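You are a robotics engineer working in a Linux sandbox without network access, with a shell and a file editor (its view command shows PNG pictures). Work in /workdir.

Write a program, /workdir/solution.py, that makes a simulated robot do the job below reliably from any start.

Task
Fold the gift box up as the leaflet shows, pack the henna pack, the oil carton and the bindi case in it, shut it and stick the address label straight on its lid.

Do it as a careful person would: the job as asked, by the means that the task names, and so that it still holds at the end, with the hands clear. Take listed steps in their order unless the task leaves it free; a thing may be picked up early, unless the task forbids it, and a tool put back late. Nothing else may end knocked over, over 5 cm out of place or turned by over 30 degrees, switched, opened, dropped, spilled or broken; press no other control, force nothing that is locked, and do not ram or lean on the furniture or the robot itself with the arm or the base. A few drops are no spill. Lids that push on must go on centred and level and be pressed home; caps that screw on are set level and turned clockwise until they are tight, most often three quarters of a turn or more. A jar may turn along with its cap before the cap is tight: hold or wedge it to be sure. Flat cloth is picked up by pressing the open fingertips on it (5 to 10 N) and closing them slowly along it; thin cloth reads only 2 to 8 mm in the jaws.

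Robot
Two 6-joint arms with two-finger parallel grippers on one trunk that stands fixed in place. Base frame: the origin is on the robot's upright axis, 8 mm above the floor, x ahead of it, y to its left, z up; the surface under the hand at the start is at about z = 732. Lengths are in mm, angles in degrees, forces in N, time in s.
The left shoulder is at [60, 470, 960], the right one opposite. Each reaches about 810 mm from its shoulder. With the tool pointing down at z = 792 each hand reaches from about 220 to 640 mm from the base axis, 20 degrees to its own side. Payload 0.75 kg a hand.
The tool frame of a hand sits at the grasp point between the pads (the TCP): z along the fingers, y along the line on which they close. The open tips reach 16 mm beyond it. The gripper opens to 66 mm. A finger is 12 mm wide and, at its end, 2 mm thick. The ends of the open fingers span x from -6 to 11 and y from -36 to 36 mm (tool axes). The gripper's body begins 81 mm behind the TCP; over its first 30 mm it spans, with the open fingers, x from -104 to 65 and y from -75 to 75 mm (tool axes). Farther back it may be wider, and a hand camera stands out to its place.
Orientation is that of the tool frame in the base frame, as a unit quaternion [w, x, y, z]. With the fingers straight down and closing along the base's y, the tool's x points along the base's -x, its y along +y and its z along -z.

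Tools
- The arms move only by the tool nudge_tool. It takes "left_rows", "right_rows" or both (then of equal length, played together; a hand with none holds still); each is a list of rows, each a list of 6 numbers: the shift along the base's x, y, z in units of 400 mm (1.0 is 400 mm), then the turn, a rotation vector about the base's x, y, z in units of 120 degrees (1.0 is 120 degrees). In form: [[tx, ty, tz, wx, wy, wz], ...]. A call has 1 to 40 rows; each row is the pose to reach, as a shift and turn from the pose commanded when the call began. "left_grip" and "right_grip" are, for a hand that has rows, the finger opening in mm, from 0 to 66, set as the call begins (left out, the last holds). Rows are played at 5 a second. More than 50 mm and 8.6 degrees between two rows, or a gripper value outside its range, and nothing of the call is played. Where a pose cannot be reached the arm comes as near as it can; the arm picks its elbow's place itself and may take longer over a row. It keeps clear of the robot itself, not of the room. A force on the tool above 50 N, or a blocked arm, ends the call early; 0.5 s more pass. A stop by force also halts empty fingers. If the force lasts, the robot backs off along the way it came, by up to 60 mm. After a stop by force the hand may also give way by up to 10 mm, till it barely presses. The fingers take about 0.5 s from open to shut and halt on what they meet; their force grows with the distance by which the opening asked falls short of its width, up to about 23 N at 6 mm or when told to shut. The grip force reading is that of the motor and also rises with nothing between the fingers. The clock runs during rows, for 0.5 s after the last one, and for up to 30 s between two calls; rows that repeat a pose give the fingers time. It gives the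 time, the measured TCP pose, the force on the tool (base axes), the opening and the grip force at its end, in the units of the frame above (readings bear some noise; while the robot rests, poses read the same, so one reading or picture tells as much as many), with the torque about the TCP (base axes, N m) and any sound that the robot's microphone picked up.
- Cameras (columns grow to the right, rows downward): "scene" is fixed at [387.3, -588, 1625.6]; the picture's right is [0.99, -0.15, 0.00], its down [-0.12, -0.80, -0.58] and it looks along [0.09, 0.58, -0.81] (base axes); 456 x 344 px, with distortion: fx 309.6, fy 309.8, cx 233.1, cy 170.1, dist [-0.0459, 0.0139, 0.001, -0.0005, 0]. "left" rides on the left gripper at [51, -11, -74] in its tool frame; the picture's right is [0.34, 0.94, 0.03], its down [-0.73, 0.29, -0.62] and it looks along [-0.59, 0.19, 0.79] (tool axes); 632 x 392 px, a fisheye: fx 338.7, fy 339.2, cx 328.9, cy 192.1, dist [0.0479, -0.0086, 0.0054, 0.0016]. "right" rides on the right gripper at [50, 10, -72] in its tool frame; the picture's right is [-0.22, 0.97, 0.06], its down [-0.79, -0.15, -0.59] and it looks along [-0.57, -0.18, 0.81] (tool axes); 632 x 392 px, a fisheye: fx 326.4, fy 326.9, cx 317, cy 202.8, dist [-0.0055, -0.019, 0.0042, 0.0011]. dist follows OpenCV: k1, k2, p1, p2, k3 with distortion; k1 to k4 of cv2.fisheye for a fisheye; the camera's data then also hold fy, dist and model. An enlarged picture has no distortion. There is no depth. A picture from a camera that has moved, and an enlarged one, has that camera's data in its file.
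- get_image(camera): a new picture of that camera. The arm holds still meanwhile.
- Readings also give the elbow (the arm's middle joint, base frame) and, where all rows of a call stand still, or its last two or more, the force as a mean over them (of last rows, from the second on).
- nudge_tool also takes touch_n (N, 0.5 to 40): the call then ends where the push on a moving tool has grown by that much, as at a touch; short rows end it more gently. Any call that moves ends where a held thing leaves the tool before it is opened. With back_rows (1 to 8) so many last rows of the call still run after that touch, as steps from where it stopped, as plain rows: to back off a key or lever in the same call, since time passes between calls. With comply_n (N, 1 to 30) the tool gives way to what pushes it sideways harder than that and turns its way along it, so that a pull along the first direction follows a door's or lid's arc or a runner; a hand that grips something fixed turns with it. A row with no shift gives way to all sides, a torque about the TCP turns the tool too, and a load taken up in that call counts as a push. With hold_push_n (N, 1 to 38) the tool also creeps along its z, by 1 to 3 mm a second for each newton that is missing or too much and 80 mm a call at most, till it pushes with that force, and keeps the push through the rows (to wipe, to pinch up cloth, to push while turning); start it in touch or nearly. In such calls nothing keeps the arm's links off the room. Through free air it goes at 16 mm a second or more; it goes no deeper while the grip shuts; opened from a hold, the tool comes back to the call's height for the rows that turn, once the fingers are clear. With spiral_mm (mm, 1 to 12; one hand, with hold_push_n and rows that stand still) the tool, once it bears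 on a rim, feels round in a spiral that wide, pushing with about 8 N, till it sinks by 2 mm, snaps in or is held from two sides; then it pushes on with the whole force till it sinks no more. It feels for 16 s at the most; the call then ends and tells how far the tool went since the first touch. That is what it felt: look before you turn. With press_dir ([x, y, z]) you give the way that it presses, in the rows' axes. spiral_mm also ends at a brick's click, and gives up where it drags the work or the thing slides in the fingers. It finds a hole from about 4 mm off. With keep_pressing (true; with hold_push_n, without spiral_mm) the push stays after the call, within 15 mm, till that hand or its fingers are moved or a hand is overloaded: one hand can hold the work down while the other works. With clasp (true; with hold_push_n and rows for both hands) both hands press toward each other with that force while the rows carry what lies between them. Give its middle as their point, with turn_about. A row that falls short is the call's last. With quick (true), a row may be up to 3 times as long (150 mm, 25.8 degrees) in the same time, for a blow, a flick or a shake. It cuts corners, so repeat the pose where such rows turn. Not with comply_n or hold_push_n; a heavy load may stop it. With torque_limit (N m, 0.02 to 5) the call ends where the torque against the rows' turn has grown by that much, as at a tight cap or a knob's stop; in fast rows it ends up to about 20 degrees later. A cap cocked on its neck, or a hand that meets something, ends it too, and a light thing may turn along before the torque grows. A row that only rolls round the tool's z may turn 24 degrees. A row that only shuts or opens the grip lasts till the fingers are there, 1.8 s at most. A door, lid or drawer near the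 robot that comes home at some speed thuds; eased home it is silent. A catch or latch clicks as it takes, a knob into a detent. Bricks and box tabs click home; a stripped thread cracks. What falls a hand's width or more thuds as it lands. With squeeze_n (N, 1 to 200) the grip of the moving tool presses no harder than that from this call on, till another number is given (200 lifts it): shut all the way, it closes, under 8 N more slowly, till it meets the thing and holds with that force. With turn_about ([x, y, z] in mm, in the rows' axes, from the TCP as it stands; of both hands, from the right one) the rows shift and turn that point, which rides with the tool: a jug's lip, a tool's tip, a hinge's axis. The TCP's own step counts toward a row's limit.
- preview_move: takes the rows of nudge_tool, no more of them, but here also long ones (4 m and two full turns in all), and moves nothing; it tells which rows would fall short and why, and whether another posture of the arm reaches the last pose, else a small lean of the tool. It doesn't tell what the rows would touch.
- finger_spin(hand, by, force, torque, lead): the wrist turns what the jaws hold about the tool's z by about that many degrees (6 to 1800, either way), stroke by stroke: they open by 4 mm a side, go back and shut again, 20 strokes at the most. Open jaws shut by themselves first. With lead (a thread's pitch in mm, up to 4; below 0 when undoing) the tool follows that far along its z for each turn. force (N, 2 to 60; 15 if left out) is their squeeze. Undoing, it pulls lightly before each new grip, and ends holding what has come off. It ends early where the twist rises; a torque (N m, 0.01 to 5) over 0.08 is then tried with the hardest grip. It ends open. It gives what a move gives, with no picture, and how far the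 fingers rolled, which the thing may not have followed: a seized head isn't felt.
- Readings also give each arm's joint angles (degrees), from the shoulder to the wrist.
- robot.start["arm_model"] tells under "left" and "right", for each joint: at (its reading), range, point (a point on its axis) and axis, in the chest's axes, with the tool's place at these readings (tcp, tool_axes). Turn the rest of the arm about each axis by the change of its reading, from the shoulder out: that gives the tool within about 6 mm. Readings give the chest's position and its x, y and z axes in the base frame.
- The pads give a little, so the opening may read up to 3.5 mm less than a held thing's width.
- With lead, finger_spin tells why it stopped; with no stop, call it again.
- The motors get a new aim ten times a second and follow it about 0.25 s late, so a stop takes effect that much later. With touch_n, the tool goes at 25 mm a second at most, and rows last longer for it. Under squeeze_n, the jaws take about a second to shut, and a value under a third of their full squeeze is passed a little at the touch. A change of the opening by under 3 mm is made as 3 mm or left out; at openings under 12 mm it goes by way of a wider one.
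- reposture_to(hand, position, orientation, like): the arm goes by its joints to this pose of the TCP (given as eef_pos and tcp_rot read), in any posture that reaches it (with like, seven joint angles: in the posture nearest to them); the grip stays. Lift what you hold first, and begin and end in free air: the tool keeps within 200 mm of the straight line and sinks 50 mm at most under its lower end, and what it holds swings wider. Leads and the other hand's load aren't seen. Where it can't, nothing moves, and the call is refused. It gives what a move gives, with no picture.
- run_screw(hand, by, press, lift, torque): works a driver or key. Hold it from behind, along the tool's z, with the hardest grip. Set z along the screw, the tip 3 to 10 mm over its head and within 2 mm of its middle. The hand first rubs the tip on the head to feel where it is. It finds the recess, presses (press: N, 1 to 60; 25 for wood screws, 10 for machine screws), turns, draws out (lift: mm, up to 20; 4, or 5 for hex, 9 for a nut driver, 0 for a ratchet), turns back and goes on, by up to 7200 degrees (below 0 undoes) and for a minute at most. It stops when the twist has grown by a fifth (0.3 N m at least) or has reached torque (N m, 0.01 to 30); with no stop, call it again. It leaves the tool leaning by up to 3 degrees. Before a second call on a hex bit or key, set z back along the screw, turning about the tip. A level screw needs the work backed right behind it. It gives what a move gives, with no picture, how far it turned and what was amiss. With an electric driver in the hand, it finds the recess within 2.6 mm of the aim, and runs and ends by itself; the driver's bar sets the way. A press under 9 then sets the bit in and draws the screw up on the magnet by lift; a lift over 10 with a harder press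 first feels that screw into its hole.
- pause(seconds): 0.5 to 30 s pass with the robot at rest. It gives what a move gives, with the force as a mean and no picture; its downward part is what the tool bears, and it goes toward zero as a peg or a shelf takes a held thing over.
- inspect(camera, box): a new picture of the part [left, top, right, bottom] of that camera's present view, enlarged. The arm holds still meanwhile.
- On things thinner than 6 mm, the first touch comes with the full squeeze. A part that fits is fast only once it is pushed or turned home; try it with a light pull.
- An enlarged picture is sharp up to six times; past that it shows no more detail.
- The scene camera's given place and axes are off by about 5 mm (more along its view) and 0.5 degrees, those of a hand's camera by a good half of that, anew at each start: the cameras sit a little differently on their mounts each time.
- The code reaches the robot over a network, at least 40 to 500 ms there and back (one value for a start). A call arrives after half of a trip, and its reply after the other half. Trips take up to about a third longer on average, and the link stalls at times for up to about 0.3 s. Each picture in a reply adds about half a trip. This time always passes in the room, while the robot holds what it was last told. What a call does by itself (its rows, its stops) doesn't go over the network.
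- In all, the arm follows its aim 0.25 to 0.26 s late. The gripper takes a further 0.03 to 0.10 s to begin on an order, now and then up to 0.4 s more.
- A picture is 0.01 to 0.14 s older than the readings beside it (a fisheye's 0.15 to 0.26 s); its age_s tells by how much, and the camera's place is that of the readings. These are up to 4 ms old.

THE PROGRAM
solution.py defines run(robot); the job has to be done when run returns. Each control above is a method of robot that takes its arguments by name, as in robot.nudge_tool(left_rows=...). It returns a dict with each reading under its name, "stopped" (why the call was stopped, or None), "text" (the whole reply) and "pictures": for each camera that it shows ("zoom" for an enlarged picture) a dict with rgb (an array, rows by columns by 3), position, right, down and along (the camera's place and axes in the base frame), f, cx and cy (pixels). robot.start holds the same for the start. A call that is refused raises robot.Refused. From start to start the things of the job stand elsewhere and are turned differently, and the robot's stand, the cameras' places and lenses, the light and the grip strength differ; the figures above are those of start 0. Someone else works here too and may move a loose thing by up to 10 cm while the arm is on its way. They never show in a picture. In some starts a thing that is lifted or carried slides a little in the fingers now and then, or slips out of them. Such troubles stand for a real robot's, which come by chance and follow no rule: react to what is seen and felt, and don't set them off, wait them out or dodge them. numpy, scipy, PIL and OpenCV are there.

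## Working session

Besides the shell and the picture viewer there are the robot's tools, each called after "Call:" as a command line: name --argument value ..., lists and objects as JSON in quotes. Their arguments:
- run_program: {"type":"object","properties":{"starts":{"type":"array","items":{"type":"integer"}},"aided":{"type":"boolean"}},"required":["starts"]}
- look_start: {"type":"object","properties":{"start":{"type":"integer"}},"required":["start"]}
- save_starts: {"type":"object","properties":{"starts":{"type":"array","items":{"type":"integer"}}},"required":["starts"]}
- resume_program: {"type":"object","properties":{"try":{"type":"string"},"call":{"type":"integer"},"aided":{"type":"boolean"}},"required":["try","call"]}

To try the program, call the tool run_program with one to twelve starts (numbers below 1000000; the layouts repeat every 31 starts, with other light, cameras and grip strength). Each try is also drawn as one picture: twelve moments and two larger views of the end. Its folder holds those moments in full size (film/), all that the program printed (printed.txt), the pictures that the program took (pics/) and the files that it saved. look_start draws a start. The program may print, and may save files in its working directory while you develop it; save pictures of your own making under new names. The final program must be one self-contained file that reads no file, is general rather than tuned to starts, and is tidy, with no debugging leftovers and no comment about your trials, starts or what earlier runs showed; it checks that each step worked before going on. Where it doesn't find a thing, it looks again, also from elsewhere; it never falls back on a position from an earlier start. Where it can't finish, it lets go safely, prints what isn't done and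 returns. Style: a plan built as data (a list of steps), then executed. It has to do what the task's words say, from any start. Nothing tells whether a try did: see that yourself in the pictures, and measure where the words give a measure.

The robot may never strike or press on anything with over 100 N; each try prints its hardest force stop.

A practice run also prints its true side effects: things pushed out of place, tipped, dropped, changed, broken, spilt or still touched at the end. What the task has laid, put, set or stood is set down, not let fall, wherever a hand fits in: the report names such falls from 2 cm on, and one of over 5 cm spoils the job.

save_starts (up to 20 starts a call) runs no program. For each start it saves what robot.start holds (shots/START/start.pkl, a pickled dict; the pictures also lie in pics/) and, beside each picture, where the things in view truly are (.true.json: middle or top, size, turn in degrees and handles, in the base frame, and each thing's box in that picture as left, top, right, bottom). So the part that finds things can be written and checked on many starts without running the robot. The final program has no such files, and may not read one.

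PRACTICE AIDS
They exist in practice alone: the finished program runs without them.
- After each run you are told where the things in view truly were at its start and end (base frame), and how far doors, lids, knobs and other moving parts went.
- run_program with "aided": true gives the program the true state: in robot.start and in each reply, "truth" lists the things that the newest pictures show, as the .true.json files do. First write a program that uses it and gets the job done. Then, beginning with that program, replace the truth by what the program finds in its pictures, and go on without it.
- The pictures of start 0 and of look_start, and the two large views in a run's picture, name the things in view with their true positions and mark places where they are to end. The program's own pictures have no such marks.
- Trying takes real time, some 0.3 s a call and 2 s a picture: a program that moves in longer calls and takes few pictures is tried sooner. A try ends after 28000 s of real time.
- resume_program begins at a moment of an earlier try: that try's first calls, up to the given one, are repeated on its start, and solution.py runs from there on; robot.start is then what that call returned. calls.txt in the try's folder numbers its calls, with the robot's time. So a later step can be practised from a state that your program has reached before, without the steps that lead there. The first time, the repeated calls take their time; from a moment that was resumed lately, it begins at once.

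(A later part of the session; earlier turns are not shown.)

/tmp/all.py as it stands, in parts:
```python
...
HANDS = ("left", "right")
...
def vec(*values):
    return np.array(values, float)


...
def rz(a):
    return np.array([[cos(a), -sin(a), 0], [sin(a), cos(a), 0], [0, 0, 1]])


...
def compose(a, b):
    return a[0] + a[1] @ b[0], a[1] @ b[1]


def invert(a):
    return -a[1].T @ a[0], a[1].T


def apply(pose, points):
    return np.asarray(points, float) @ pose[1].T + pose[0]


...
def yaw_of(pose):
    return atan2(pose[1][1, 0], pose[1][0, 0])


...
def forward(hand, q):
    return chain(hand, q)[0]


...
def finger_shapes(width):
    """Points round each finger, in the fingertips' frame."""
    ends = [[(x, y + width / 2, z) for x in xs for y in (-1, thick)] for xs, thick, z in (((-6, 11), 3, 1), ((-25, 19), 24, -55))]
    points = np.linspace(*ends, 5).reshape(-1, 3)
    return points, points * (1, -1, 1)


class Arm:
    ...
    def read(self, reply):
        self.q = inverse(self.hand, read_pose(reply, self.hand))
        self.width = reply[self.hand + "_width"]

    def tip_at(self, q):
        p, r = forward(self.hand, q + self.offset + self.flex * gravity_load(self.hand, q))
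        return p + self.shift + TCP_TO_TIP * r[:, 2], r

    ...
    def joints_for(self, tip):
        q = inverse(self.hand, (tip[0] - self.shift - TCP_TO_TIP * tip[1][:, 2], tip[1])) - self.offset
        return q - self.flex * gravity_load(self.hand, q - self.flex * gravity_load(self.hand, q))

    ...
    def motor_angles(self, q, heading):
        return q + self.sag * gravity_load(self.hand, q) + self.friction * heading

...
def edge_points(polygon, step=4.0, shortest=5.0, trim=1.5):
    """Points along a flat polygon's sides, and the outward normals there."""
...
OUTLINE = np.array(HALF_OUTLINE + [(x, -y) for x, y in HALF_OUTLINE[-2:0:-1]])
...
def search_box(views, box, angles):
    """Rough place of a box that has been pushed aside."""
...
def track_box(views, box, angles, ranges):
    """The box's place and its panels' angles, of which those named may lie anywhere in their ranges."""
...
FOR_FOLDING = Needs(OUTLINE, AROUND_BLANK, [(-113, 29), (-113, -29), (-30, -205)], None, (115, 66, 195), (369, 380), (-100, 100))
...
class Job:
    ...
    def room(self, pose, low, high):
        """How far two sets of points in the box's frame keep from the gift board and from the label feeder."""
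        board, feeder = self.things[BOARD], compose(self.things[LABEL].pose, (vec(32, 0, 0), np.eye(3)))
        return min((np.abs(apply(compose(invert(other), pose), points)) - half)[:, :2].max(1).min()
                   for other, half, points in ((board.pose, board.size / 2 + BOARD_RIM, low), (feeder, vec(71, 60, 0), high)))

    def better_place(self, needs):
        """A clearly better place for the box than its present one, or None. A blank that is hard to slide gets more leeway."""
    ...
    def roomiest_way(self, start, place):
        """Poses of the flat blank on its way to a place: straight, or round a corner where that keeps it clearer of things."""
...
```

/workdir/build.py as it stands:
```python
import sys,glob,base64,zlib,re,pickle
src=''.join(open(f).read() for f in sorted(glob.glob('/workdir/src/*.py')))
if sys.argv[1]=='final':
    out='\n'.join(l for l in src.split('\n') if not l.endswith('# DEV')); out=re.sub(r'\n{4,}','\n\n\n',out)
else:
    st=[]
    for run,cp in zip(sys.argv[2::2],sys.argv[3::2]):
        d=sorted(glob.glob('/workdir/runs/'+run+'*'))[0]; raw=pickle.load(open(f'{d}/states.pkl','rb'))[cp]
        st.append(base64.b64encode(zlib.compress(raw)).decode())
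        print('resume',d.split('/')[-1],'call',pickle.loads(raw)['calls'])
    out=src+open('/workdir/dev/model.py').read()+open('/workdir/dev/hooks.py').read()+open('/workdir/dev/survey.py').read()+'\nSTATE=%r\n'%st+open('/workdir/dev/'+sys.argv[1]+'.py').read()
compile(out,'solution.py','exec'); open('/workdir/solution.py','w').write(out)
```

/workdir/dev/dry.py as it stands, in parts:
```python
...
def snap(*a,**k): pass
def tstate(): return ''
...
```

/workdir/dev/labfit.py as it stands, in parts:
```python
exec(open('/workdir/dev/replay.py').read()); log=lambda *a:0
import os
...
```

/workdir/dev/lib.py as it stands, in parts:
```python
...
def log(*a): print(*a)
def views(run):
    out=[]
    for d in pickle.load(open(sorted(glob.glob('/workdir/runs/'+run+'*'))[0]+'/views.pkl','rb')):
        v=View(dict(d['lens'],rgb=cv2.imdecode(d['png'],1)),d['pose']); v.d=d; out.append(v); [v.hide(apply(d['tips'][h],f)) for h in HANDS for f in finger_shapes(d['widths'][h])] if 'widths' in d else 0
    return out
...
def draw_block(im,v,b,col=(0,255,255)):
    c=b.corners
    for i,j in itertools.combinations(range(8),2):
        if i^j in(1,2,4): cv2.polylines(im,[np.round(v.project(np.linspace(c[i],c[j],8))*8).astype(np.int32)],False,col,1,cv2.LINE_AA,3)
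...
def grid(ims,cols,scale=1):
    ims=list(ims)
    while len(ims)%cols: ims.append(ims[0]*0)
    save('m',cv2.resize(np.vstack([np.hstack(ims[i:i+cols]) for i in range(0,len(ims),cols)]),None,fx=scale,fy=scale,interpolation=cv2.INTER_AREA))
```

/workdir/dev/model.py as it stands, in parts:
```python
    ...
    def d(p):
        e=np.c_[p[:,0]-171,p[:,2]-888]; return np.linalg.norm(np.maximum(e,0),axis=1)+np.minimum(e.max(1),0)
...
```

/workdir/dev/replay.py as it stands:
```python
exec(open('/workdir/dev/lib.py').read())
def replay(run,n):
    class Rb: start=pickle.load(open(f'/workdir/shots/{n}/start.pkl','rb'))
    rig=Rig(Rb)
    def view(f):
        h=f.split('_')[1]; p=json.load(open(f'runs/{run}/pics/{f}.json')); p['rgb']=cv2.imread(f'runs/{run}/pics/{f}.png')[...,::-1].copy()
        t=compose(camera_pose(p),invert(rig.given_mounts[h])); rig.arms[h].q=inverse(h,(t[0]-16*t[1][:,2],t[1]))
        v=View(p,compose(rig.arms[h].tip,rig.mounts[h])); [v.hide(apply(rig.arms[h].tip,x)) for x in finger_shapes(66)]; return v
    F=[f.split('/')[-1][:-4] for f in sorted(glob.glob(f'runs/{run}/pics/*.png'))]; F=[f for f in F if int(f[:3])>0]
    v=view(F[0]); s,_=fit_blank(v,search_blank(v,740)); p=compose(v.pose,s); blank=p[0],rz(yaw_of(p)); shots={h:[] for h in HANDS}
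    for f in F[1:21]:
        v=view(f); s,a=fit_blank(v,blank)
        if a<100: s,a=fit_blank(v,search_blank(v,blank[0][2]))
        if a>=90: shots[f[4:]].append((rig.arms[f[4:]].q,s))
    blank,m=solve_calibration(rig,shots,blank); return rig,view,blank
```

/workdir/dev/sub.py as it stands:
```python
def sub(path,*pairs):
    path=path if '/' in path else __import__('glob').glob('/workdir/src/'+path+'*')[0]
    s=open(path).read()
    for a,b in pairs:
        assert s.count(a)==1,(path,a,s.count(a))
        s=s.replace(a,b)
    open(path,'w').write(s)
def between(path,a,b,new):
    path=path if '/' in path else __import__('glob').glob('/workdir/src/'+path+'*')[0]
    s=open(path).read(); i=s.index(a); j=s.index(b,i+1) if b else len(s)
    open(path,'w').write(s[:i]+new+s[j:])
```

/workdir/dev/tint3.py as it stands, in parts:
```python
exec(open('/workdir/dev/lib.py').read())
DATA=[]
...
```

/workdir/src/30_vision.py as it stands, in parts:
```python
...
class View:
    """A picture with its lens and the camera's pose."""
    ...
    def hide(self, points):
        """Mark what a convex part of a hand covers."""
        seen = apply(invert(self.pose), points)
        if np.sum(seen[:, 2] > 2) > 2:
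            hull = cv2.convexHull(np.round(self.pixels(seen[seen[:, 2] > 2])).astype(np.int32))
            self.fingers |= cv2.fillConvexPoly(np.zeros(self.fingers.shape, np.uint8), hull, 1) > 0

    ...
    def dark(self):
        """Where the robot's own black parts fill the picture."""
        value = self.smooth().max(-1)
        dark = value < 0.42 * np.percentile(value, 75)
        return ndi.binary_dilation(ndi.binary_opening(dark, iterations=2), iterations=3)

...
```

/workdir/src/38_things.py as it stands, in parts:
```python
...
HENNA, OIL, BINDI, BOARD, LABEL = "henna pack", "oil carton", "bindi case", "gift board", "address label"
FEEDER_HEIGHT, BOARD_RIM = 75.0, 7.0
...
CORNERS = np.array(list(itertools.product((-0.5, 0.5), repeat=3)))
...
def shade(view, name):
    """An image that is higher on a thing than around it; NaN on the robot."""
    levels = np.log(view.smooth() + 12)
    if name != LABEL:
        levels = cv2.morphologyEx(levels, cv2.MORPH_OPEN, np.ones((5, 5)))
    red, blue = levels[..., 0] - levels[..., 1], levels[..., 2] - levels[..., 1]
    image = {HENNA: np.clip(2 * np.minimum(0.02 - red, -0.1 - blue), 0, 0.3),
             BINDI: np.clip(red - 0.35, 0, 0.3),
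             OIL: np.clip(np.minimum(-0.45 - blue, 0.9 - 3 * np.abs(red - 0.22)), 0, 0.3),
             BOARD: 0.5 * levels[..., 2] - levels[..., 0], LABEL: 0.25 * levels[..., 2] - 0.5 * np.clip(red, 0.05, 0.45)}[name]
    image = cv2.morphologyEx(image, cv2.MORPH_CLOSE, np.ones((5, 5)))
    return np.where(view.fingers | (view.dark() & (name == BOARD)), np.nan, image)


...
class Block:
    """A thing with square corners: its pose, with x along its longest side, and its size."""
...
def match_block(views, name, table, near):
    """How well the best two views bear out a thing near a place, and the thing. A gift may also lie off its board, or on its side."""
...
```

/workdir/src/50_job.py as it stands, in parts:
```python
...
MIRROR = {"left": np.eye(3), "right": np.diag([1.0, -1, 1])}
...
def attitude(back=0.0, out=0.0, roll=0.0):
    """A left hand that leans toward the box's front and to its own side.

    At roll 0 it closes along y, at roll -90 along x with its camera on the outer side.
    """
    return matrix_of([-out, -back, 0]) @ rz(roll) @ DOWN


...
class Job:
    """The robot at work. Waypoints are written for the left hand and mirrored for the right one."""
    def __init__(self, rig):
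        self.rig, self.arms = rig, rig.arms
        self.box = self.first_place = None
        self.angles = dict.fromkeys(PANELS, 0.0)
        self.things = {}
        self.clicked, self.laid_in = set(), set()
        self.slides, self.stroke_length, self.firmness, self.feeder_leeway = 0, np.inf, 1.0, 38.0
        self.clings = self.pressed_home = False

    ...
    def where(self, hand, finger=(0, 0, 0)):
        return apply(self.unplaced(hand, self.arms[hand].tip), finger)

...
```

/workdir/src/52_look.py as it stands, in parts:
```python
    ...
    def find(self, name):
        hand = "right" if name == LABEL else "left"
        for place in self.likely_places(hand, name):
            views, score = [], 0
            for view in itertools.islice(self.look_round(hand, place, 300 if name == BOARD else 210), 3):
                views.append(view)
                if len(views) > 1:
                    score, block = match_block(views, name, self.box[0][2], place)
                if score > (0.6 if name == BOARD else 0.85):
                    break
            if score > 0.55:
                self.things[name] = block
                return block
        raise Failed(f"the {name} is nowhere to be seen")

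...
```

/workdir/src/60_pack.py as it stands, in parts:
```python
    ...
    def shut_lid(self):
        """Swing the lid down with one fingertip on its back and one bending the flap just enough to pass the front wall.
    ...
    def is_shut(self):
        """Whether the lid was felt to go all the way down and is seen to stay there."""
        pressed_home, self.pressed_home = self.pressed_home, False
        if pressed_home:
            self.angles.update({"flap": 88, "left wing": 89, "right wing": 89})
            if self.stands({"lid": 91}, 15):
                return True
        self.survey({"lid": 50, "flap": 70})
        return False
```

```bash
cd /workdir && ./V 118_start128 25 26 200; ./V 118_start117 1 3 200
```

```text
#### 25 bend the tuck flap
  place [375.     0.   732.56] 0 cost 0 now 6
#627 L [2 84 65] e[-0.9 1.2 -1.4] F[2 -1 2] w0 | box[387,1,733] Lfe=89 Lbe=89 Lw=82 
#628 L [2 84 57] e[-1.4 1.2 -2.1] F[4 -1 23] w0 | box[386,1,733] Lfe=90 Lbe=90 Lt=88 Li=91 
#629 L [2 84 57] e[-1.4 1.2 -2.1] F[2 -1 22] w0 R [-0 -160 190] e[-0.4 1.2 0.2] F[5 2 -2] w66 |  
#630 L [2 84 57] e[-1.5 1.2 -2.1] F[2 -1 22] w0 R [41 -104 195] e[0.9 -0.6 0.2] F[-2 -1 2] w40 |  
#631 L [2 84 57] e[-1.5 1.2 -2.1] F[2 -1 23] w0 R [43 -58 175] e[-0.6 -1.7 -0.4] F[-5 -2 1] w40 |  
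#632 R [43 -58 175] e[0.2 -0.8 -0.5] F[-5 -4 2] w2 |  
#633 L [2 84 57] e[-1.3 1.7 -2.2] F[2 -1 22] w0 R [22 -58 147] e[-0.3 0.2 1.5] F[-5 -3 5] w2 | box[388,1,733] y2 lid=8 flap=96 Lt=90 Li=89 
#635 L [2 84 57] e[-1.4 1.7 -2.2] F[1 -1 23] w0 R [27 -58 167] e[-0.9 0 -0.7] F[-0 0 -0] w2 | box[388,2,733] lid=6 flap=42 Lt=91 Li=88 
#636 L [2 84 57] e[-1.4 1.7 -2.2] F[1 -1 22] w0 R [24 -58 162] e[-0.4 -0.5 -0.4] F[2 -0 1] w2 | box[388,1,733] flap=58 
#637 R [24 -58 162] e[-1.4 -0.3 -0.4] F[1 -1 1] w20 | box[387,1,733] flap=56 
#638 L [2 84 57] e[-1.4 1.7 -2.2] F[2 -0 22] w0 R [41 -104 195] e[-1.3 -0.6 -0.5] F[-5 -2 1] w20 |  
#639 L [2 84 57] e[-1.4 1.7 -2.2] F[0 -0 23] w0 R [-0 -160 190] e[0.7 0.1 1.3] F[5 1 -2] w20 |  
  seen [394.  -5.] 2.0 err [-1.  -0.5] 0.1 flap 60/56
== checkpoint s26 call 648 t 1548 cpu 66 box[388, 1, 733] y2 t0 F=90? B=90? lid=6? flap=56? Lfe=89 Lbe=89? Lo=90 Lt=92 Li=88 Lw=82 Rfe=89 Rbe=89? Ro=90 Rt=92 Ri=87 Rw=84
#### 26 shut the lid
#649 L [2 84 65] e[-0.7 0.5 -3 ] F[1 -0 2] w0 | box[388,1,733] Lfe=89 Lbe=89 Lt=92 
#650 L [2 84 57] e[-0.9 0.5 -2.4] F[4 -3 20] w0 | Lt=95 Li=84 
#651 L [2 84 57] e[-0.9 0.5 -2.4] F[3 -2 21] w0 R [35 -40 195] e[-2.8 -0.1 2.4] F[-6 -5 -2] w34 |  
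#652 L [2 84 57] e[-0.9 0.5 -2.5] F[5 -2 22] w0 R [31 -33 145] e[-0.8 -0.1 2.8] F[0 0 5] w34 | lid=7 flap=97 
#653 L [2 84 57] e[-0.9 0.5 -2.5] F[5 -3 22] w0 R [28 -33 146] e[-0.9 0.2 -0.6] F[5 5 4] w29 | lid=8 flap=103 Lbe=90 
#654 L [2 84 57] e[-1.6 1.2 -2.3] F[3 -2 23] w0 R [-33 -32 67] e[2 0.2 2.2] F[-2 2 4] w29 | box[389,2,733] y4 lid=71 flap=114 Lbe=89 Lw=88 Rw=88 
#655 L [2 84 57] e[-2 1 -2.4] F[-3 1 16] w0 R [-39 -32 67] e[-0.5 0.2 1.9] F[2 4 -2] w29 | box[388,1,733] y3 F=89 lid=72 flap=102 Lbe=90 
#656 L [2 84 57] e[-2 1.1 -2.4] F[-2 0 17] w0 R [-41 -33 73] e[-1.1 2.3 1.9] F[-4 -3 1] w36 | lid=74 flap=100 Lbe=89 
#657 L [2 84 57] e[-2 1 -2.4] F[-2 -0 16] w0 R [-44 -33 53] e[-2.7 0.5 -2.5] F[1 2 7] w36 | lid=92 flap=88 Lw=89 
#659 L [2 84 57] e[-2 1 -2.4] F[-2 2 17] w0 R [-44 -33 113] e[-2.5 0.6 -1.7] F[0 -1 -4] w36 | lid=91 
  seen [394.  -4.] 2.5 err [-1.  -0.9] -0.1 F 99/89 lid 92/91 Lt 90/95 Li 90/84
== checkpoint s27 call 668 t 1609 cpu 68 box[388, 2, 733] y3 t0 F=89? B=91? lid=91? flap=88? Lfe=89 Lbe=89? Lo=90 Lt=95 Li=84 Lw=89 Rfe=89 Rbe=89? Ro=90 Rt=92 Ri=87 Rw=89
#### 1 find the gift board
  match gift board [0.71] [220.03 138.92   7.99]
  found gift board err [-6.9 -1.5 -0.5] -0.5 [-28.  -12.1  -0. ]
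== checkpoint s2 call 56 t 88 cpu 5 box[281, 26, 737] y6 t0 
#### 2 find the address label
  match address label [0.99] [77.9  55.16  0.2 ]
  found address label err [ 3.7 -1.3 -1.8] 0.4 [-0.1  0.2  0.2]
== checkpoint s3 call 67 t 101 cpu 6 box[281, 26, 737] y6 t0 
#### 3 make room to fold
  seen [283.  26.] 4.9 err [-0.1  0.6] -0.0 
  place [375.   -10.   737.05] -8 cost 6 now 236
#76 L [30 125 13] e[-1.4 1.3 1.7] F[1 -1 2] w0 R [30 -125 13] e[1.6 -0.7 0.1] F[1 0 2] w0 | box[281,26,737] y6 t0 
#77 L [30 125 4] e[-2.5 3.1 0.2] F[-2 3 12] w0 R [30 -125 4] e[1.5 -1.1 -0.6] F[1 2 15] w0 | box[281,26,738] 
#78 L [145 72 4] e[0.7 -0.8 1.5] F[2 -1 -2] w0 R [90 -172 4] e[1.3 0.3 0.1] F[-1 -0 -3] w0 | box[372,-8,738] y-8 
#79 L [145 72 11] e[-0.7 1 -3.2] F[2 0 -3] w0 R [90 -172 11] e[1.9 0.8 -0.4] F[3 2 -3] w0 |  
#80 L [30 125 76] e[-0.1 1 -2 ] F[-0 1 -3] w0 R [30 -125 76] e[0.4 -0.5 -2.2] F[1 1 -2] w0 |  
  seen [374. -10.] -8.1 err [-0.2  0. ] 0.1 
  place [375.   -10.   737.05] -8 cost 6 now 5
== checkpoint s4 call 88 t 158 cpu 7 box[372, -8, 738] y-8 t0 
```

```bash
cd /workdir && python3 - <<'EOF'
exec(open('/workdir/dev/lib.py').read())
V=views('118_start117'); last=None
for v in V:
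    if 'gift board' in v.d['fresh']:
        t=v.d['truth']['gift board']; s=(t['centre'],t['yaw'],t['size'])
        if s!=last: print(v.d['call'],s); last=s
vs=[v for v in V if 45<v.d['call']<=56 and v.d['cam']=='left']; print([v.d['call'] for v in vs])
S=pickle.loads(pickle.load(open('runs/118_start117/states.pkl','rb'))['s3']); b=Block(*S['job']['things'][BOARD])
ims=[]
for v in vs:
    im=v.rgb.copy(); draw_block(im,v,b); ims.append(im)
grid(ims,2)
import re
for f in sorted(glob.glob('runs/*/log.txt')):
    m=re.search(r'match gift board \[(.*?)\].*\n  found gift board err (.*)',open(f).read())
    if m and f[5:8]>='087': print(f[5:-8],m.group(1),re.sub(' +',' ',m.group(2)),end=' ; ')
EOF
```

```text
2 ([404.0, 321.0, 740.0], -175.0, [151.0, 248.0, 8.0])
87 ([440.0, 330.0, 740.0], -161.0, [151.0, 248.0, 8.0])
402 ([442.0, 335.0, 740.0], -161.0, [151.0, 248.0, 8.0])
[48, 50, 53, 56]
087_start31 0.91 [-2.3 -0.7 0.5] -0.4 [-14.6 -14.3 -0. ] ; 087_start35 0.68 [-0.3 -1.8 0.5] 0.5 [-12.6 -15.7 -0. ] ; 087_start36 0.78 [0.3 1.7 0.5] 0.3 [-12.7 -11.9 0. ] ; 087_start37 0.68 [-1.7 0.1 -0.5] 0.1 [-13.1 -12.8 -1. ] ; 087_start38 0.86 [-0.2 1.1 0.5] 0.2 [-13.2 -14.4 0. ] ; 087_start39 0.8 [1.2 0.2 0.5] -0.1 [-12.5 -15.8 -0. ] ; 087_start40 0.77 [-1.6 -0.2 0.5] -0.3 [-15.1 -11.9 0. ] ; 087_start41 0.72 [-0.7 -1.1 -0.5] 0.3 [-16.6 -12.7 -0. ] ; 087_start42 0.7 [-1.7 -1.2 -0.5] 0.4 [-15.3 -12.5 0. ] ; 087_start46 0.82 [-1.5 0.4 -0.5] 0.0 [-15.3 -14. -0.1] ; 087_start47 0.85 [ 2.9 -1.5 0.5] -0.4 [-15.6 -14.7 -0. ] ; 087_start48 0.76 [-0.1 -0.1 -0.5] -0.4 [-12.5 -12.1 0. ] ; 090_start39 0.57 [0.7 0.3 0.5] 0.0 [-11.7 -18.4 -0. ] ; 090_start40 0.76 [-1.7 -0.5 0.5] -0.3 [-15.2 -11.9 0. ] ; 090_start43 0.77 [-0.7 -0.1 0.5] 0.3 [-13. -12.7 1. ] ; 090_start45 0.71 [-2.1 -2.9 -0.5] 0.5 [-11.9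 -17.1 0. ] ; 090_start46 0.82 [-2.3 1. -0.5] 0.0 [-16.4 -14.1 -0. ] ; 090_start49 0.74 [ 0.6 0.3 -0.5] -0.4 [-10.2 -12.4 -0. ] ; 090_start50 0.79 [ 1.2 -0.1 -0.5] -0.5 [-12.6 -14.3 -0. ] ; 090_start62 0.7 [-3. 1.2 0.5] -0.5 [-14.8 -16.6 -0. ] ; 090_start63 0.84 [-1.4 3.8 0.5] -0.3 [-15. -7.9 -0. ] ; 090_start64 0.92 [ 0.2 1. -0.5] 0.2 [-12.5 -14.5 -0. ] ; 090_start65 0.6 [-0.4 -1.7 -0.5] 0.1 [-13.7 -13.5 -0.1] ; 090_start75 0.75 [1.2 1.2 0.5] 0.0 [-10. -11.6 1. ] ; 095_start39 0.76 [0.3 1.7 0.5] -0.1 [-12.4 -16.3 0. ] ; 095_start45 0.7 [-1.5 -2.7 -0.5] 0.4 [-12. -17.1 0. ] ; 095_start66 0.71 [-4.2 -1.5 0.5] 0.2 [-19.9 -14.1 -0. ] ; 095_start67 0.59 [-1.5 -0.2 0.5] 0.2 [-14.9 -11.8 0. ] ; 095_start68 0.76 [-0.2 0.2 -0.5] 0.2 [-11.9 -15. -1.1] ; 095_start69 0.75 [-1.1 2.4 0.5] 0.2 [-16.1 -16.7 -0. ] ; 095_start70 0.65 [1.5 1.3 0.5] -0.0 [-10.5 -16.1 0. ] ; 095_start71 0.73 [-2.7 -0.2 0.5] -0.4 [-22. -12.2 0. ] ; 095_start72 0.68 [ 2.5 -1.2 -0.5] 0.3 [ -7.7 -12.5 -0. ] ; 095_start73 0.7 [-1.7 -2.9 -0.5] 0.5 [-17.4 -15.9 -0. ] ; 095_start74 0.65 [ 0.1 -0.6 0.5] 0.4 [-15.7 -11.4 1. ] ; 095_start76 0.67 [-1.2 0.3 -0.5] 0.5 [-11.3 -11.8 0.1] ; 101_start20 0.69 [-6.3 -1.5 0.5] 0.2 [-14. -12.9 0. ] ; 101_start25 0.78 [-1.1 -1. 0.5] 0.5 [-16.1 -12.1 0. ] ; 101_start27 0.8 [0.8 0.5 0.5] -0.3 [-14.5 -13. 0. ] ; 101_start29 0.69 [-3.1 0.8 0.5] 0.3 [-14.6 -11.7 -0. ] ; 109_start29 0.71 [-5. 0.7 0.5] 0.3 [-11.4 -11.6 -0. ] ; 109_start51 0.63 [-4.5 -0.9 0.5] 0.3 [-14.5 -12.5 0.1] ; 109_start52 0.66 [ 0.5 -0.8 -0.5] -0.3 [-13.8 -12.5 0. ] ; 109_start53 0.63 [-0.1 1.8 -0.5] -0.2 [-11.4 -15.7 -1. ] ; 109_start54 0.61 [13. 3. 0.5] -0.4 [-41.2 -14.6 -0. ] ; 109_start55 0.7 [-0.4 -0.9 -0.5] -0.4 [-14.4 -11.4 0. ] ; 109_start56 0.65 [ 0.3 -0.2 0.5] 0.4 [-13. -10.6 -0. ] ; 109_start57 0.6 [-8.3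 -0.3 -0.5] -1.2 [-30. -12.6 -1. ] ; 109_start58 0.7 [-0.7 1.3 0.5] -0.3 [-14.6 -12.4 0. ] ; 109_start59 0.7 [ 0. -3.8 -0.5] -0.4 [-15.7 -14.2 -0. ] ; 109_start60 0.78 [-4.2 -0.5 0.5] 0.4 [-14.4 -13.6 -0. ] ; 109_start61 0.69 [0.8 0.8 0.5] 0.2 [-13. -13.5 0. ] ; 118_start117 0.71 [-6.9 -1.5 -0.5] -0.5 [-28. -12.1 -0. ] ; 118_start128 0.8 [ 0. -1.8 0.5] 0.6 [-13.6 -14.7 -0.1] ; 
```

View /workdir/pics/m.png

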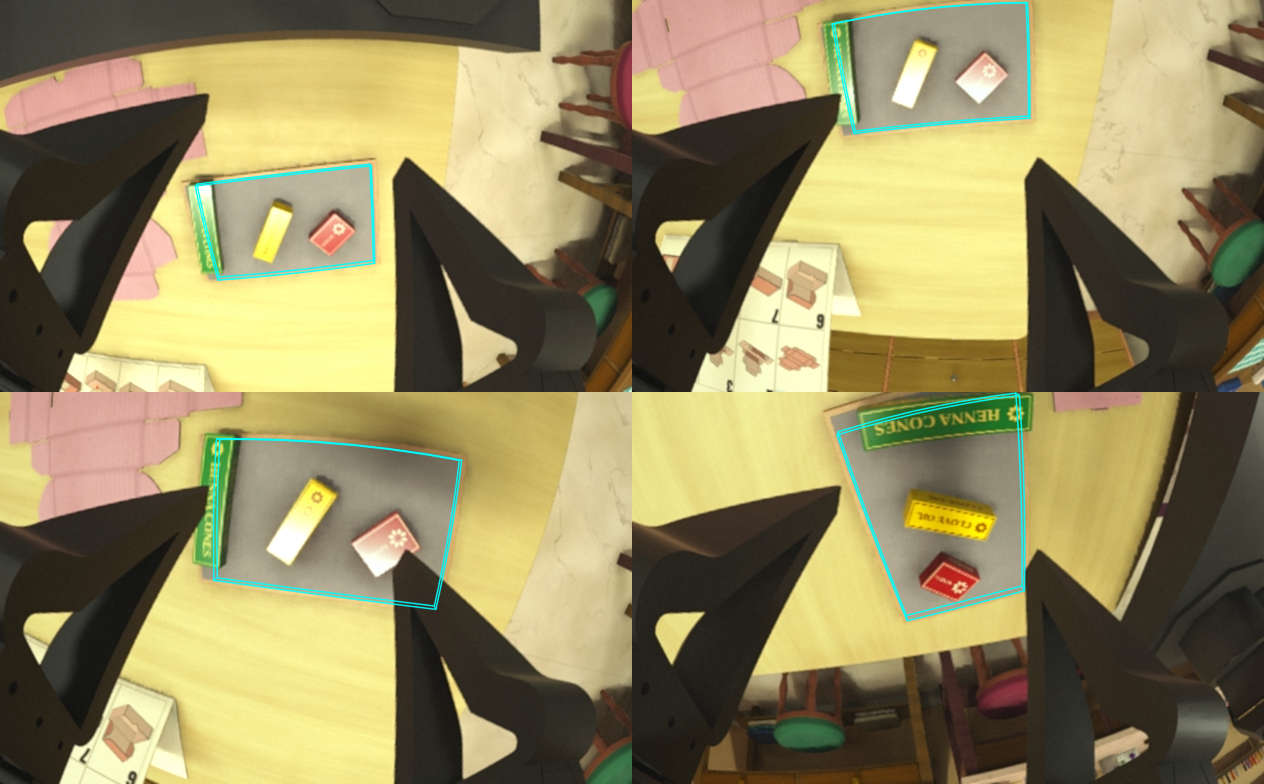

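```bash
cd /workdir && grep -n "def steepest_drop" -A16 src/30_vision.py && cat > dev/boardfit.py <<'EOF'
exec(open('/workdir/dev/lib.py').read())
import os,multiprocessing
if not os.path.exists('/tmp/board.pkl'):
    out=[]
    for d in sorted(sum((glob.glob('runs/%s_*'%r) for r in('087','090','095','101','109','118')),[])):
        if not os.path.exists(d+'/states.pkl'): continue
        S=pickle.load(open(d+'/states.pkl','rb'))
        if 's2' not in S: continue
        a,b=pickle.loads(S['s1']),pickle.loads(S['s2']); V=[v for v in pickle.load(open(d+'/views.pkl','rb')) if a['calls']<v['call']<=b['calls']][2:]
        out.append((d[5:],V,b['job']['things'][BOARD],b['job']['G'],b['job']['box'],b['truth'][BOARD]))
    pickle.dump(out,open('/tmp/board.pkl','wb'))
def mk(d):
    v=View(dict(d['lens'],rgb=cv2.imdecode(d['png'],1)),d['pose']); [v.hide(apply(d['tips'][h],f)) for h in HANDS for f in finger_shapes(d['widths'][h])]; return v
def log(*a): pass
def one(e):
    d,V,old,G,box,t=e; old=Block(*old); s,b=match_block([mk(v) for v in V],BOARD,box[0][2],old.pose[0])
    c=apply(compose(G,(vec(*t['centre']),rz(t['yaw']))),CORNERS*vec(*t['size'])); c=c[np.argsort(c[:,1])[:4]]
    f=lambda b:(np.abs(apply(invert(b.pose),c))-b.size/2-BOARD_RIM)[:,0].mean()
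    return d,s,f(old),f(b),t['size'][1]
if __name__=='__main__':
    with multiprocessing.Pool(2) as p: R=p.map(one,pickle.load(open('/tmp/board.pkl','rb')))
    print(len(R),'sizes',min(r[4] for r in R),max(r[4] for r in R),'scores',np.sort([r[1] for r in R])[:6])
    for i in(2,3): print(' '.join('%s %.0f'%(r[0][9:],r[i]) for r in sorted(R,key=lambda r:r[i]) if abs(r[i])>3.5))
EOF
export OMP_NUM_THREADS=1 OPENBLAS_NUM_THREADS=1; cp src/38_things.py /tmp/38.bak; python3 dev/boardfit.py
python3 - <<'EOF'
exec(open('/workdir/dev/sub.py').read())
sub('38',('''    return np.where(view.fingers | (view.dark() & (name == BOARD)), np.nan, image)
''','''    hidden = name == BOARD and view.dark() | ndi.binary_dilation(shade(view, HENNA) > 0.15, iterations=4)
    return np.where(view.fingers | hidden, np.nan, image)
'''))
EOF
python3 dev/boardfit.py
```

```text
118:def steepest_drop(image, pixels, outward, reach):
119-    """For each pixel, how far outward of it the image drops most steeply, and how steeply."""
120-    offsets = np.arange(-reach - 3, reach + 3.01, 0.5)
121-    profiles = sample(image, pixels[:, None] + outward[:, None] * offsets[:, None])
122-    drop = -ndi.gaussian_filter1d(profiles, 1.6 if reach < 10 else 3, axis=1, order=1, truncate=2.5)
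123-    return strongest(np.nan_to_num(drop)[:, 5:-5], offsets[5:-5], reach)
124-
125-
126-def search_outline(shades, outline, height, yaws, cell, blur, near=(400, 0), radius=650):
127-    """Rough pose of a level outline inside which images are higher than around it; `shades` holds (view, image)."""
128-    points, normals = edge_points(outline, cell)
129-    half = int(np.linalg.norm(points, axis=1).max() / cell) + 2
130-    offsets = cell * np.arange(-(radius // cell) - half, radius // cell + half + 1)
131-    ground = np.stack(np.meshgrid(near[0] + offsets, near[1] + offsets, height, indexing="ij"), -1)[:, :, 0]
132-    total, found = 0, []
133-    for view, image in shades:
134-        seen = sample(image, view.project(ground))
54 sizes 224.0 258.0 scores [0.57 0.59 0.6  0.6  0.61 0.63]
20 -6 29 -6 72 -6 51 -4 60 -4 71 7 66 7 57 8 54 14 117 14
20 -6 29 -6 72 -6 51 -4 60 -4 71 7 66 7 57 8 54 14 117 14
54 sizes 224.0 258.0 scores [0.45 0.54 0.55 0.55 0.55 0.58]
20 -6 29 -6 72 -6 51 -4 60 -4 71 7 66 7 57 8 54 14 117 14
20 -6 29 -6 72 -4 60 -4 54 14
```

```bash
cd /workdir && export OMP_NUM_THREADS=1 OPENBLAS_NUM_THREADS=1; python3 - <<'EOF'
__name__='x'
exec(open('/workdir/dev/boardfit.py').read())
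D=pickle.load(open('/tmp/board.pkl','rb')); F=[]; ims=[]
for d,V,old,G,box,t in D:
    vs=[mk(v) for v in V]
    for off in((260,0,0),(0,-300,0)): F.append(match_block(vs,BOARD,box[0][2],old[1][0]+off)[0])
    s,b=match_block(vs,BOARD,box[0][2],old[1][0])
    if d.endswith('t54') or s<0.5:
        print(d,s,len(vs))
        for v in vs[:2]: im=v.rgb.copy(); draw_block(im,v,b); ims.append(im)
print(np.sort(np.nan_to_num(F))[-8:]); grid(ims,2,0.8)
EOF
```

```text
090_start39 0.44900555041628126 2
109_start54 0.5482192414431082 2
[0.18 0.19 0.23 0.24 0.25 0.26 0.26 0.4 ]
```

View /workdir/pics/m.png

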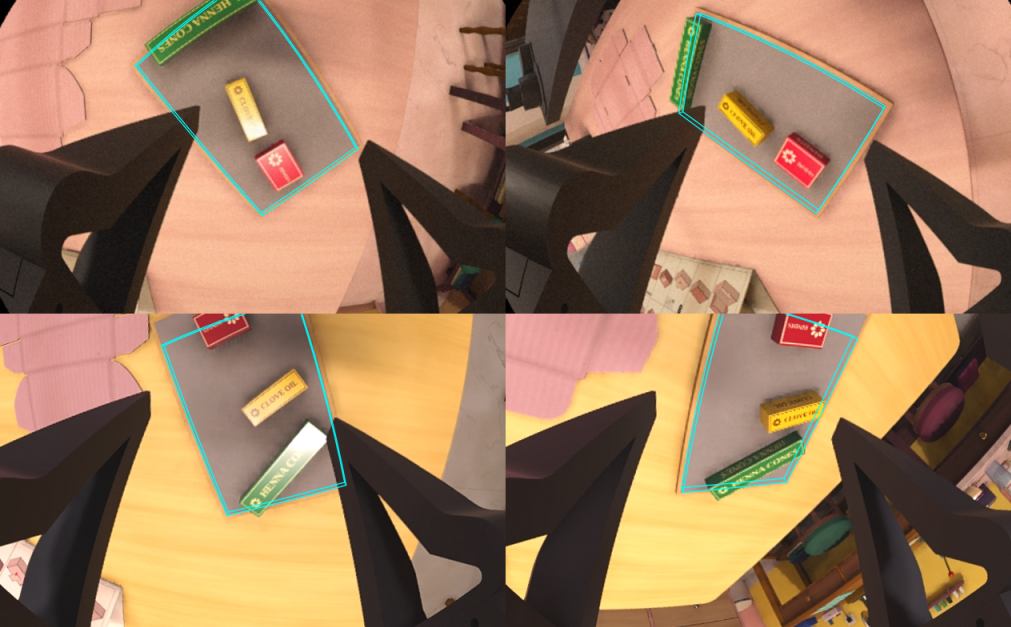

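```bash
cd /workdir && export OMP_NUM_THREADS=1 OPENBLAS_NUM_THREADS=1; grep -n "hidden" src/38_things.py; python3 - <<'EOF'
exec(open('/workdir/dev/sub.py').read())
sub('38',('''    hidden = name == BOARD and view.dark() | ndi.binary_dilation(shade(view, HENNA) > 0.15, iterations=4)
    return np.where(view.fingers | hidden, np.nan, image)
''','''    if name == BOARD:
        gifts = np.maximum(shade(view, HENNA), shade(view, BINDI) - 0.1) > 0.15
        image[view.dark() | ndi.binary_dilation(gifts, iterations=4)] = np.nan
    return np.where(view.fingers, np.nan, image)
'''),('''"""An image that is higher on a thing than around it; NaN on the robot."""''','''"""An image that is higher on a thing than around it; NaN on what may hide it."""'''))
sub('52',('''                if score > (0.6 if name == BOARD else 0.85):
                    break
            if score > 0.55:
''','''                if score > 0.85:
                    break
            if score > (0.43 if name == BOARD else 0.55):
'''))
EOF
python3 dev/boardfit.py
python3 - <<'EOF'
__name__='x'
exec(open('/workdir/dev/boardfit.py').read())
D=pickle.load(open('/tmp/board.pkl','rb'))
for d,V,old,G,box,t in D:
    if not d.endswith(('117','t55','t54','t57')): continue
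    S=pickle.loads(pickle.load(open('runs/'+d+'/states.pkl','rb'))['s3'])
    job=Job.__new__(Job); job.__dict__.update(S['job']); job.things={n:Block(*b) for n,b in job.things.items()}
    job.things[BOARD]=match_block([mk(v) for v in V],BOARD,box[0][2],old[1][0])[1]
    p=job.better_place(FOR_FOLDING)
    if p is None: print(d,'stays'); continue
    way=job.roomiest_way(job.box,p); rim=edge_points(OUTLINE,8)[0]
    print(d,job.box[0],'->',p[0],yaw_of(p),'room',[round(job.room(w,rim,rim)) for w in [job.box]+way],'corner',way[3][0],yaw_of(way[3]))
    job.things[BOARD]=Block(BOARD,compose(G,(vec(*t['centre']),rz(t['yaw']))),vec(*t['size'])-14); print('   true room',[round(job.room(w,rim,rim)) for w in [job.box]+way])
EOF
```

```text
23:    hidden = name == BOARD and view.dark() | ndi.binary_dilation(shade(view, HENNA) > 0.15, iterations=4)
24:    return np.where(view.fingers | hidden, np.nan, image)
54 sizes 224.0 258.0 scores [0.45 0.52 0.54 0.55 0.55 0.58]
20 -6 29 -6 72 -6 51 -4 60 -4 71 7 66 7 57 8 54 14 117 14
20 -6 29 -6 72 -4 60 -4
109_start54 [302.71  24.88 745.72] -> [375.   -55.   745.72] 0.0 room [2, 9, 15, 21, 27, 16, 17, 17, 17] corner [302.71 -55.   745.72] -6.13779668046698e-18
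   true room [3, 9, 15, 22, 28, 15, 14, 15, 14]
109_start55 [284.33  24.42 736.63] -> [381.   -20.   736.63] -8.0 room [23, 25, 26, 29, 30, 21, 16, 13, 10] corner [284.33 -34.   736.63] 4.963651856182779
   true room [24, 27, 30, 31, 33, 20, 15, 12, 9]
109_start57 [331.39  -7.1  742.94] -> [375.    25.   742.94] 4.0 room [35, 32, 29, 27, 24, 21, 18, 15, 11] corner [353.2    8.95 742.94] 5.692515277138359
   true room [32, 30, 27, 25, 22, 19, 17, 13, 10]
118_start117 [283.65  25.15 737.05] -> [381.   -20.   737.05] -8.0 room [23, 24, 26, 28, 30, 21, 16, 13, 11] corner [283.65 -34.   737.05] 4.903899518787147
   true room [24, 27, 30, 31, 33, 20, 15, 12, 10]
```

```bash
cd /workdir && export OMP_NUM_THREADS=1 OPENBLAS_NUM_THREADS=1; cat > dev/state128.py <<'EOF'
exec(open('/workdir/dev/replay.py').read())
import os
rig,view,blank=replay('116_start128',128)
st=pickle.loads(pickle.load(open('runs/118_start128/states.pkl','rb'))['s26'])
print('blank',blank[0],'118:',st['job']['first_place'][0])
for h in HANDS:
    a=rig.arms[h]; b=copy.copy(a); b.__dict__.update(st['arms'][h])
    for p in((0,86,56),(30,35,147),(-35,35,67)):
        tip=compose(st['job']['box'],(MIRROR[h]@vec(*p),MIRROR[h]@attitude(0,37 if p[0]==0 else 14,0 if p[0]==0 else -90)@MIRROR[h])); q=b.joints_for(tip); print(h,apply(invert(blank),a.tip_at(q)[0])-apply(invert(st['job']['first_place']),tip[0]))
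    for k in('offset','flex','shift'): st['arms'][h][k]=getattr(a,k)
st['rig']['mounts']=rig.mounts
T=compose(blank,invert(st['job']['first_place'])); st['job']['G']=compose(T,st['job']['G']); st['job']['first_place']=blank
box,A=compose(T,st['job']['box']),st['job']['angles']
for names,exp in((('672_left','673_right','675_right'),{'flap':60}),(('692_left','693_right','696_right'),{'lid':50,'flap':70}),(('721_left','722_right','724_right'),{'lid':50,'flap':70})):
    vs=[view(n) for n in names]
    R={n:(0,92 if n=='lid' else 110) if n in exp else (a-10,a+10) for n,a in A.items() if n in exp or n in('front','back','lid','left wing','right wing')}
    A=dict(A,**exp); box,A=track_box(vs,search_box(vs,box,A),A,R); print(box[0],yaw_of(box),{n:round(A[n]) for n in R})
    if 'lid' not in exp: st['job']['box'],st['job']['angles']=box,dict(A)
st['calls']=617
os.makedirs('runs/x128',exist_ok=True); pickle.dump({'s26':pickle.dumps(st)},open('runs/x128/states.pkl','wb'))
EOF
python3 dev/state128.py; cat > dev/e67.py <<'EOF'
def resync(job):
    for h,a in job.arms.items():
        a.read(job.rig.robot.start); a.aim=a.q.copy(); a.command=forward(h,a.motor_angles(a.q,a.heading))
_move=Job.move
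def mv(job,hands,path,*a,**k):
    for i in range(0,len(path),3): _move(job,hands,path[i:i+3],*a,**k)
def experiment(job):
    resync(job); log(tstate()); Job.move=mv
    job.shut_lid(); snap('shut'); print(tstate()[:60])
EOF
python3 build.py e67 x128 s26
```

```text
blank [ 324.38 -156.64  733.53] 118: [ 324.51 -156.79  732.56]
left [ 0.12 -0.46 -0.04]
left [-0.1   0.06 -0.15]
left [ 0.02 -0.22 -0.1 ]
right [ 0.04  0.04 -0.49]
right [ 0.07 -0.11 -0.57]
right [ 0.08 -0.09 -0.53]
[385.94  -4.88 733.53] 3.8971143828589856 {'front': 90, 'back': 91, 'lid': 3, 'flap': 57, 'left wing': 89, 'right wing': 86}
[395.95  -3.81 733.53] 9.830237958682705 {'front': 95, 'back': 91, 'lid': 63, 'flap': 90, 'left wing': 89, 'right wing': 81}
[407.76  -1.12 733.53] 16.397481305255308 {'front': 103, 'back': 93, 'lid': 51, 'flap': 46, 'left wing': 89, 'right wing': 86}
resume x128 call 617
```

Call:
resume_program --try "116_start128" --call 617 --aided true

```text
start 128: the program ran to its end; ended at 1514 s after 19 calls; force stops 0; side effects: bk box left roll is still touched; picture: runs/119_start128/film.png
truly, at the start (base frame, mm): gift box middle [319.0, -152.0, 733.0], turned -83.0 degrees; henna pack middle [439.0, 193.0, 747.0], turned -153.0 degrees; gift box inside top [323.0, -152.0, 734.0], turned -83.0 degrees; oil carton middle [421.0, 252.0, 751.0], turned 56.0 degrees; bindi case middle [354.0, 344.0, 746.0], turned -85.0 degrees; address label middle [396.0, -400.0, 806.0], turned -120.0 degrees; gift box left inner wall middle [298.0, 20.0, 733.0], turned to -0.0 degrees (shut 90.0, open 0.0); gift board middle [404.0, 267.0, 735.0], turned -155.0 degrees; gift box left wall top middle [302.0, -8.0, 733.0], turned to -0.0 degrees (shut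 90.0, open 0.0); gift box back wall middle [396.0, -143.0, 733.0], turned to -0.0 degrees (shut 90.0, open 0.0); gift box front wall middle [241.0, -161.0, 733.0], turned to 0.0 degrees (shut 90.0, open 0.0); gift box left outer wall middle [305.0, -38.0, 733.0], turned to -0.0 degrees (shut 90.0, open 0.0); gift box left back ear middle [382.0, -37.0, 733.0], turned to 0.0 degrees (shut 90.0, open 0.0); gift box left front ear middle [230.0, -55.0, 733.0], turned to -0.0 degrees (shut 90.0, open 0.0); gift box right outer wall middle [332.0, -267.0, 733.0], turned to -0.0 degrees (shut 90.0, open 0.0); gift box right back ear middle [407.0, -250.0, 733.0], turned to 0.0 degrees (shut 90.0, open 0.0)
truly, at the end (base frame, mm): gift box middle [381.0, 0.0, 733.0], turned -85.0 degrees; henna pack middle [415.0, 3.0, 743.0], turned 95.0 degrees; gift box inside top [385.0, 1.0, 734.0], turned -85.0 degrees; oil carton middle [381.0, -32.0, 746.0], turned 94.0 degrees; bindi case middle [366.0, 37.0, 741.0], turned -174.0 degrees; address label middle [396.0, -400.0, 806.0], turned -120.0 degrees; gift box left wall top middle [374.0, 85.0, 785.0], turned to 94.9 degrees (shut 90.0, open 0.0); gift box left lid wing middle [375.0, 78.0, 764.0], turned to 88.8 degrees (shut 90.0, open 0.0); gift box left outer wall middle [373.0, 89.0, 759.0], turned to 89.5 degrees (shut 90.0, open 0.0); gift box left inner wall middle [374.0, 81.0, 759.0], turned to 84.3 degrees (shut 90.0, open 0.0); gift box left back ear middle [402.0, 88.0, 757.0], turned to 89.5 degrees (shut 90.0, open 0.0); gift box left front ear middle [344.0, 83.0, 758.0], turned to 89.4 degrees (shut 90.0, open 0.0); gift box lid middle [381.0, 0.0, 783.0], turned to 91.4 degrees (shut 90.0, open 0.0);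 gift box right wall top middle [387.0, -85.0, 785.0], turned to 93.0 degrees (shut 90.0, open 0.0); gift box front wall middle [329.0, -4.0, 759.0], turned to 89.3 degrees (shut 90.0, open 0.0); gift box tuck flap middle [332.0, -4.0, 758.0], turned to 88.1 degrees (shut 90.0, open 0.0)
truly, parts that move: gift box left inner wall turns from 90 (shut) to 0 (open) degrees: -0 at the start, -0 to 112.5 on the way, 84.3 at the end; gift box left wall top turns from 90 (shut) to 0 (open) degrees: -0 at the start, -0.6 to 99.5 on the way, 94.9 at the end; gift box back wall turns from 90 (shut) to 0 (open) degrees: -0 at the start, -0 to 107.2 on the way, 89.8 at the end; gift box front wall turns from 90 (shut) to 0 (open) degrees: 0 at the start, 0 to 134.6 on the way, 89.3 at the end; gift box left outer wall turns from 90 (shut) to 0 (open) degrees: -0 at the start, -0.5 to 90.5 on the way, 89.5 at the end; gift box left back ear turns from 90 (shut) to 0 (open) degrees: 0 at the start, -4.1 to 156 on the way, 89.5 at the end; gift box left front ear turns from 90 (shut) to 0 (open) degrees: -0 at the start, -0.8 to 153.3 on the way, 89.4 at the end; gift box right outer wall turns from 90 (shut) to 0 (open) degrees: -0 at the start, -0.3 to 91.6 on the way, 89.5 at the end
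box[381, 0, 733] y5 t0 F=89 B=90? lid=91 flap=88 Lfe=89 Lbe=
```

```bash
cd /workdir && cut -c1-200 runs/119_start128/log.txt
```

```text
box[380, 1, 733] y4 t0 F=90? B=90? lid=6? flap=56? Lfe=89 Lbe=89? Lo=90 Lt=95 Li=84 Lw=89 Rfe=89 Rbe=89? Ro=90 Rt=93 Ri=86 Rw=86
#618 L [2 84 65] e[-1.1 1.3 -3.2] F[1 -0 2] w0 | box[380,1,733] y4 t0 F=90 B=90 lid=4 flap=56 Lfe=89 Lbe=89 Lo=90 Lt=95 Li=84 Lw=89 Rfe=89 Rbe=89 Ro=90 Rt=93 Ri=86 Rw=86 
#619 L [2 84 57] e[-1.3 1.5 -2.1] F[2 -0 24] w0 | Lbe=90 
#620 L [2 84 57] e[-1.3 1.4 -2.1] F[2 0 24] w0 R [42 -40 197] e[-2.3 0.1 -2.9] F[-9 -6 -2] w34 | Lfe=90 
#621 L [2 84 57] e[-1.2 1.4 -2.1] F[2 -1 24] w0 R [37 -33 162] e[-1.6 -1.8 -2.5] F[7 5 3] w34 | flap=75 
#622 L [2 84 57] e[-1.3 1.3 -2.1] F[3 -0 24] w0 R [35 -33 151] e[-3.8 -1.4 -3.5] F[-4 -4 4] w34 | lid=6 flap=97 
#623 L [2 84 57] e[-1.2 1.3 -2.2] F[3 -0 24] w0 R [35 -33 146] e[-5 -1.5 -2.4] F[-1 -2 6] w34 | lid=7 flap=103 
#624 L [2 84 57] e[-1.2 1.3 -2.2] F[2 -1 25] w0 R [33 -33 147] e[-2.6 -1.5 -4.5] F[6 5 5] w29 | lid=6 flap=109 
#625 L [2 84 57] e[-1.2 1.6 -2.1] F[2 1 26] w0 R [17 -33 142] e[-0.3 -1.8 -4.3] F[5 5 3] w29 | lid=13 flap=110 Lfe=89 Lbe=89 
#626 L [2 84 57] e[-1.2 1.4 -2.1] F[3 -1 25] w0 R [-4 -33 129] e[2.1 -1.7 -1.9] F[3 5 3] w29 | lid=26 Lfe=90 Lbe=90 
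#627 L [2 84 57] e[-1.4 1.7 -2.1] F[4 -1 26] w0 R [-18 -33 111] e[1 -1.2 -0.2] F[1 3 4] w29 | lid=41 flap=112 Lfe=89 Lbe=89 
#628 L [2 84 57] e[-1.4 1.7 -2.1] F[3 0 24] w0 R [-27 -32 90] e[0.2 -1.5 -2.6] F[-1 2 5] w29 | box[381,1,733] y5 lid=59 flap=115 Rw=88 
#629 L [2 84 57] e[-1.4 1.7 -2.1] F[4 0 26] w0 R [-33 -32 68] e[2.3 -2.3 -0.5] F[-2 2 4] w29 | box[382,1,733] y6 lid=72 flap=112 
#630 L [2 84 57] e[-1.9 1.2 -2.1] F[-3 0 18] w0 R [-38 -32 68] e[3 -2.8 -1.5] F[5 6 -2] w30 | box[381,0,733] y5 flap=110 
#631 L [2 84 57] e[-1.9 1.2 -2.2] F[-4 2 18] w0 R [-41 -33 74] e[-2 0.2 -1.7] F[-3 -3 2] w36 | F=89 lid=76 flap=100 
#632 L [2 84 57] e[-1.9 1.2 -2.2] F[-4 2 18] w0 R [-43 -33 54] e[-1.6 0.6 -1.8] F[1 1 4] w36 | lid=90 flap=89 
#633 L [2 84 57] e[-1.8 1.2 -2.2] F[-3 0 18] w0 R [-43 -33 54] e[-2.4 -0.1 -3.7] F[-1 -1 8] w36 | lid=92 flap=88 
#635 L [2 84 57] e[-1.8 1.1 -2.2] F[-4 2 19] w0 R [-43 -33 114] e[-2.7 -0.7 -5.5] F[-0 0 -3] w36 | lid=91 Lbe=90 
  snap 1 shut box[381, 0, 733] y5 t0 F=89 B=90? lid=91 flap=88 Lfe=89 Lbe=90 Lo=90 Lt=95 Li=84 Lw=89 Rfe=89? Rbe=89? Ro=90? Rt=93 Ri=86? Rw=88?
END box[381, 0, 733] y5 t0 F=89 B=90? lid=91 flap=88 Lfe=89 Lbe=90 Lo=90 Lt=95 Li=84 Lw=89 Rfe=89? Rbe=89? Ro=90? Rt=93 Ri=86? Rw=88?
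```

```bash
cd /workdir; cat > dev/e68.py <<'EOF'
def experiment(job):
    for h,a in job.arms.items():
        a.read(job.rig.robot.start); log(h,apply(invert(job.box),a.tip[0]),a.width,job.rig.robot.start[h+'_contact_force'])
    snap('a',cams=('scene','left','right')); print(tstate()[:70])
EOF
python3 build.py e68 x128 s26
```

```text
resume x128 call 617
```

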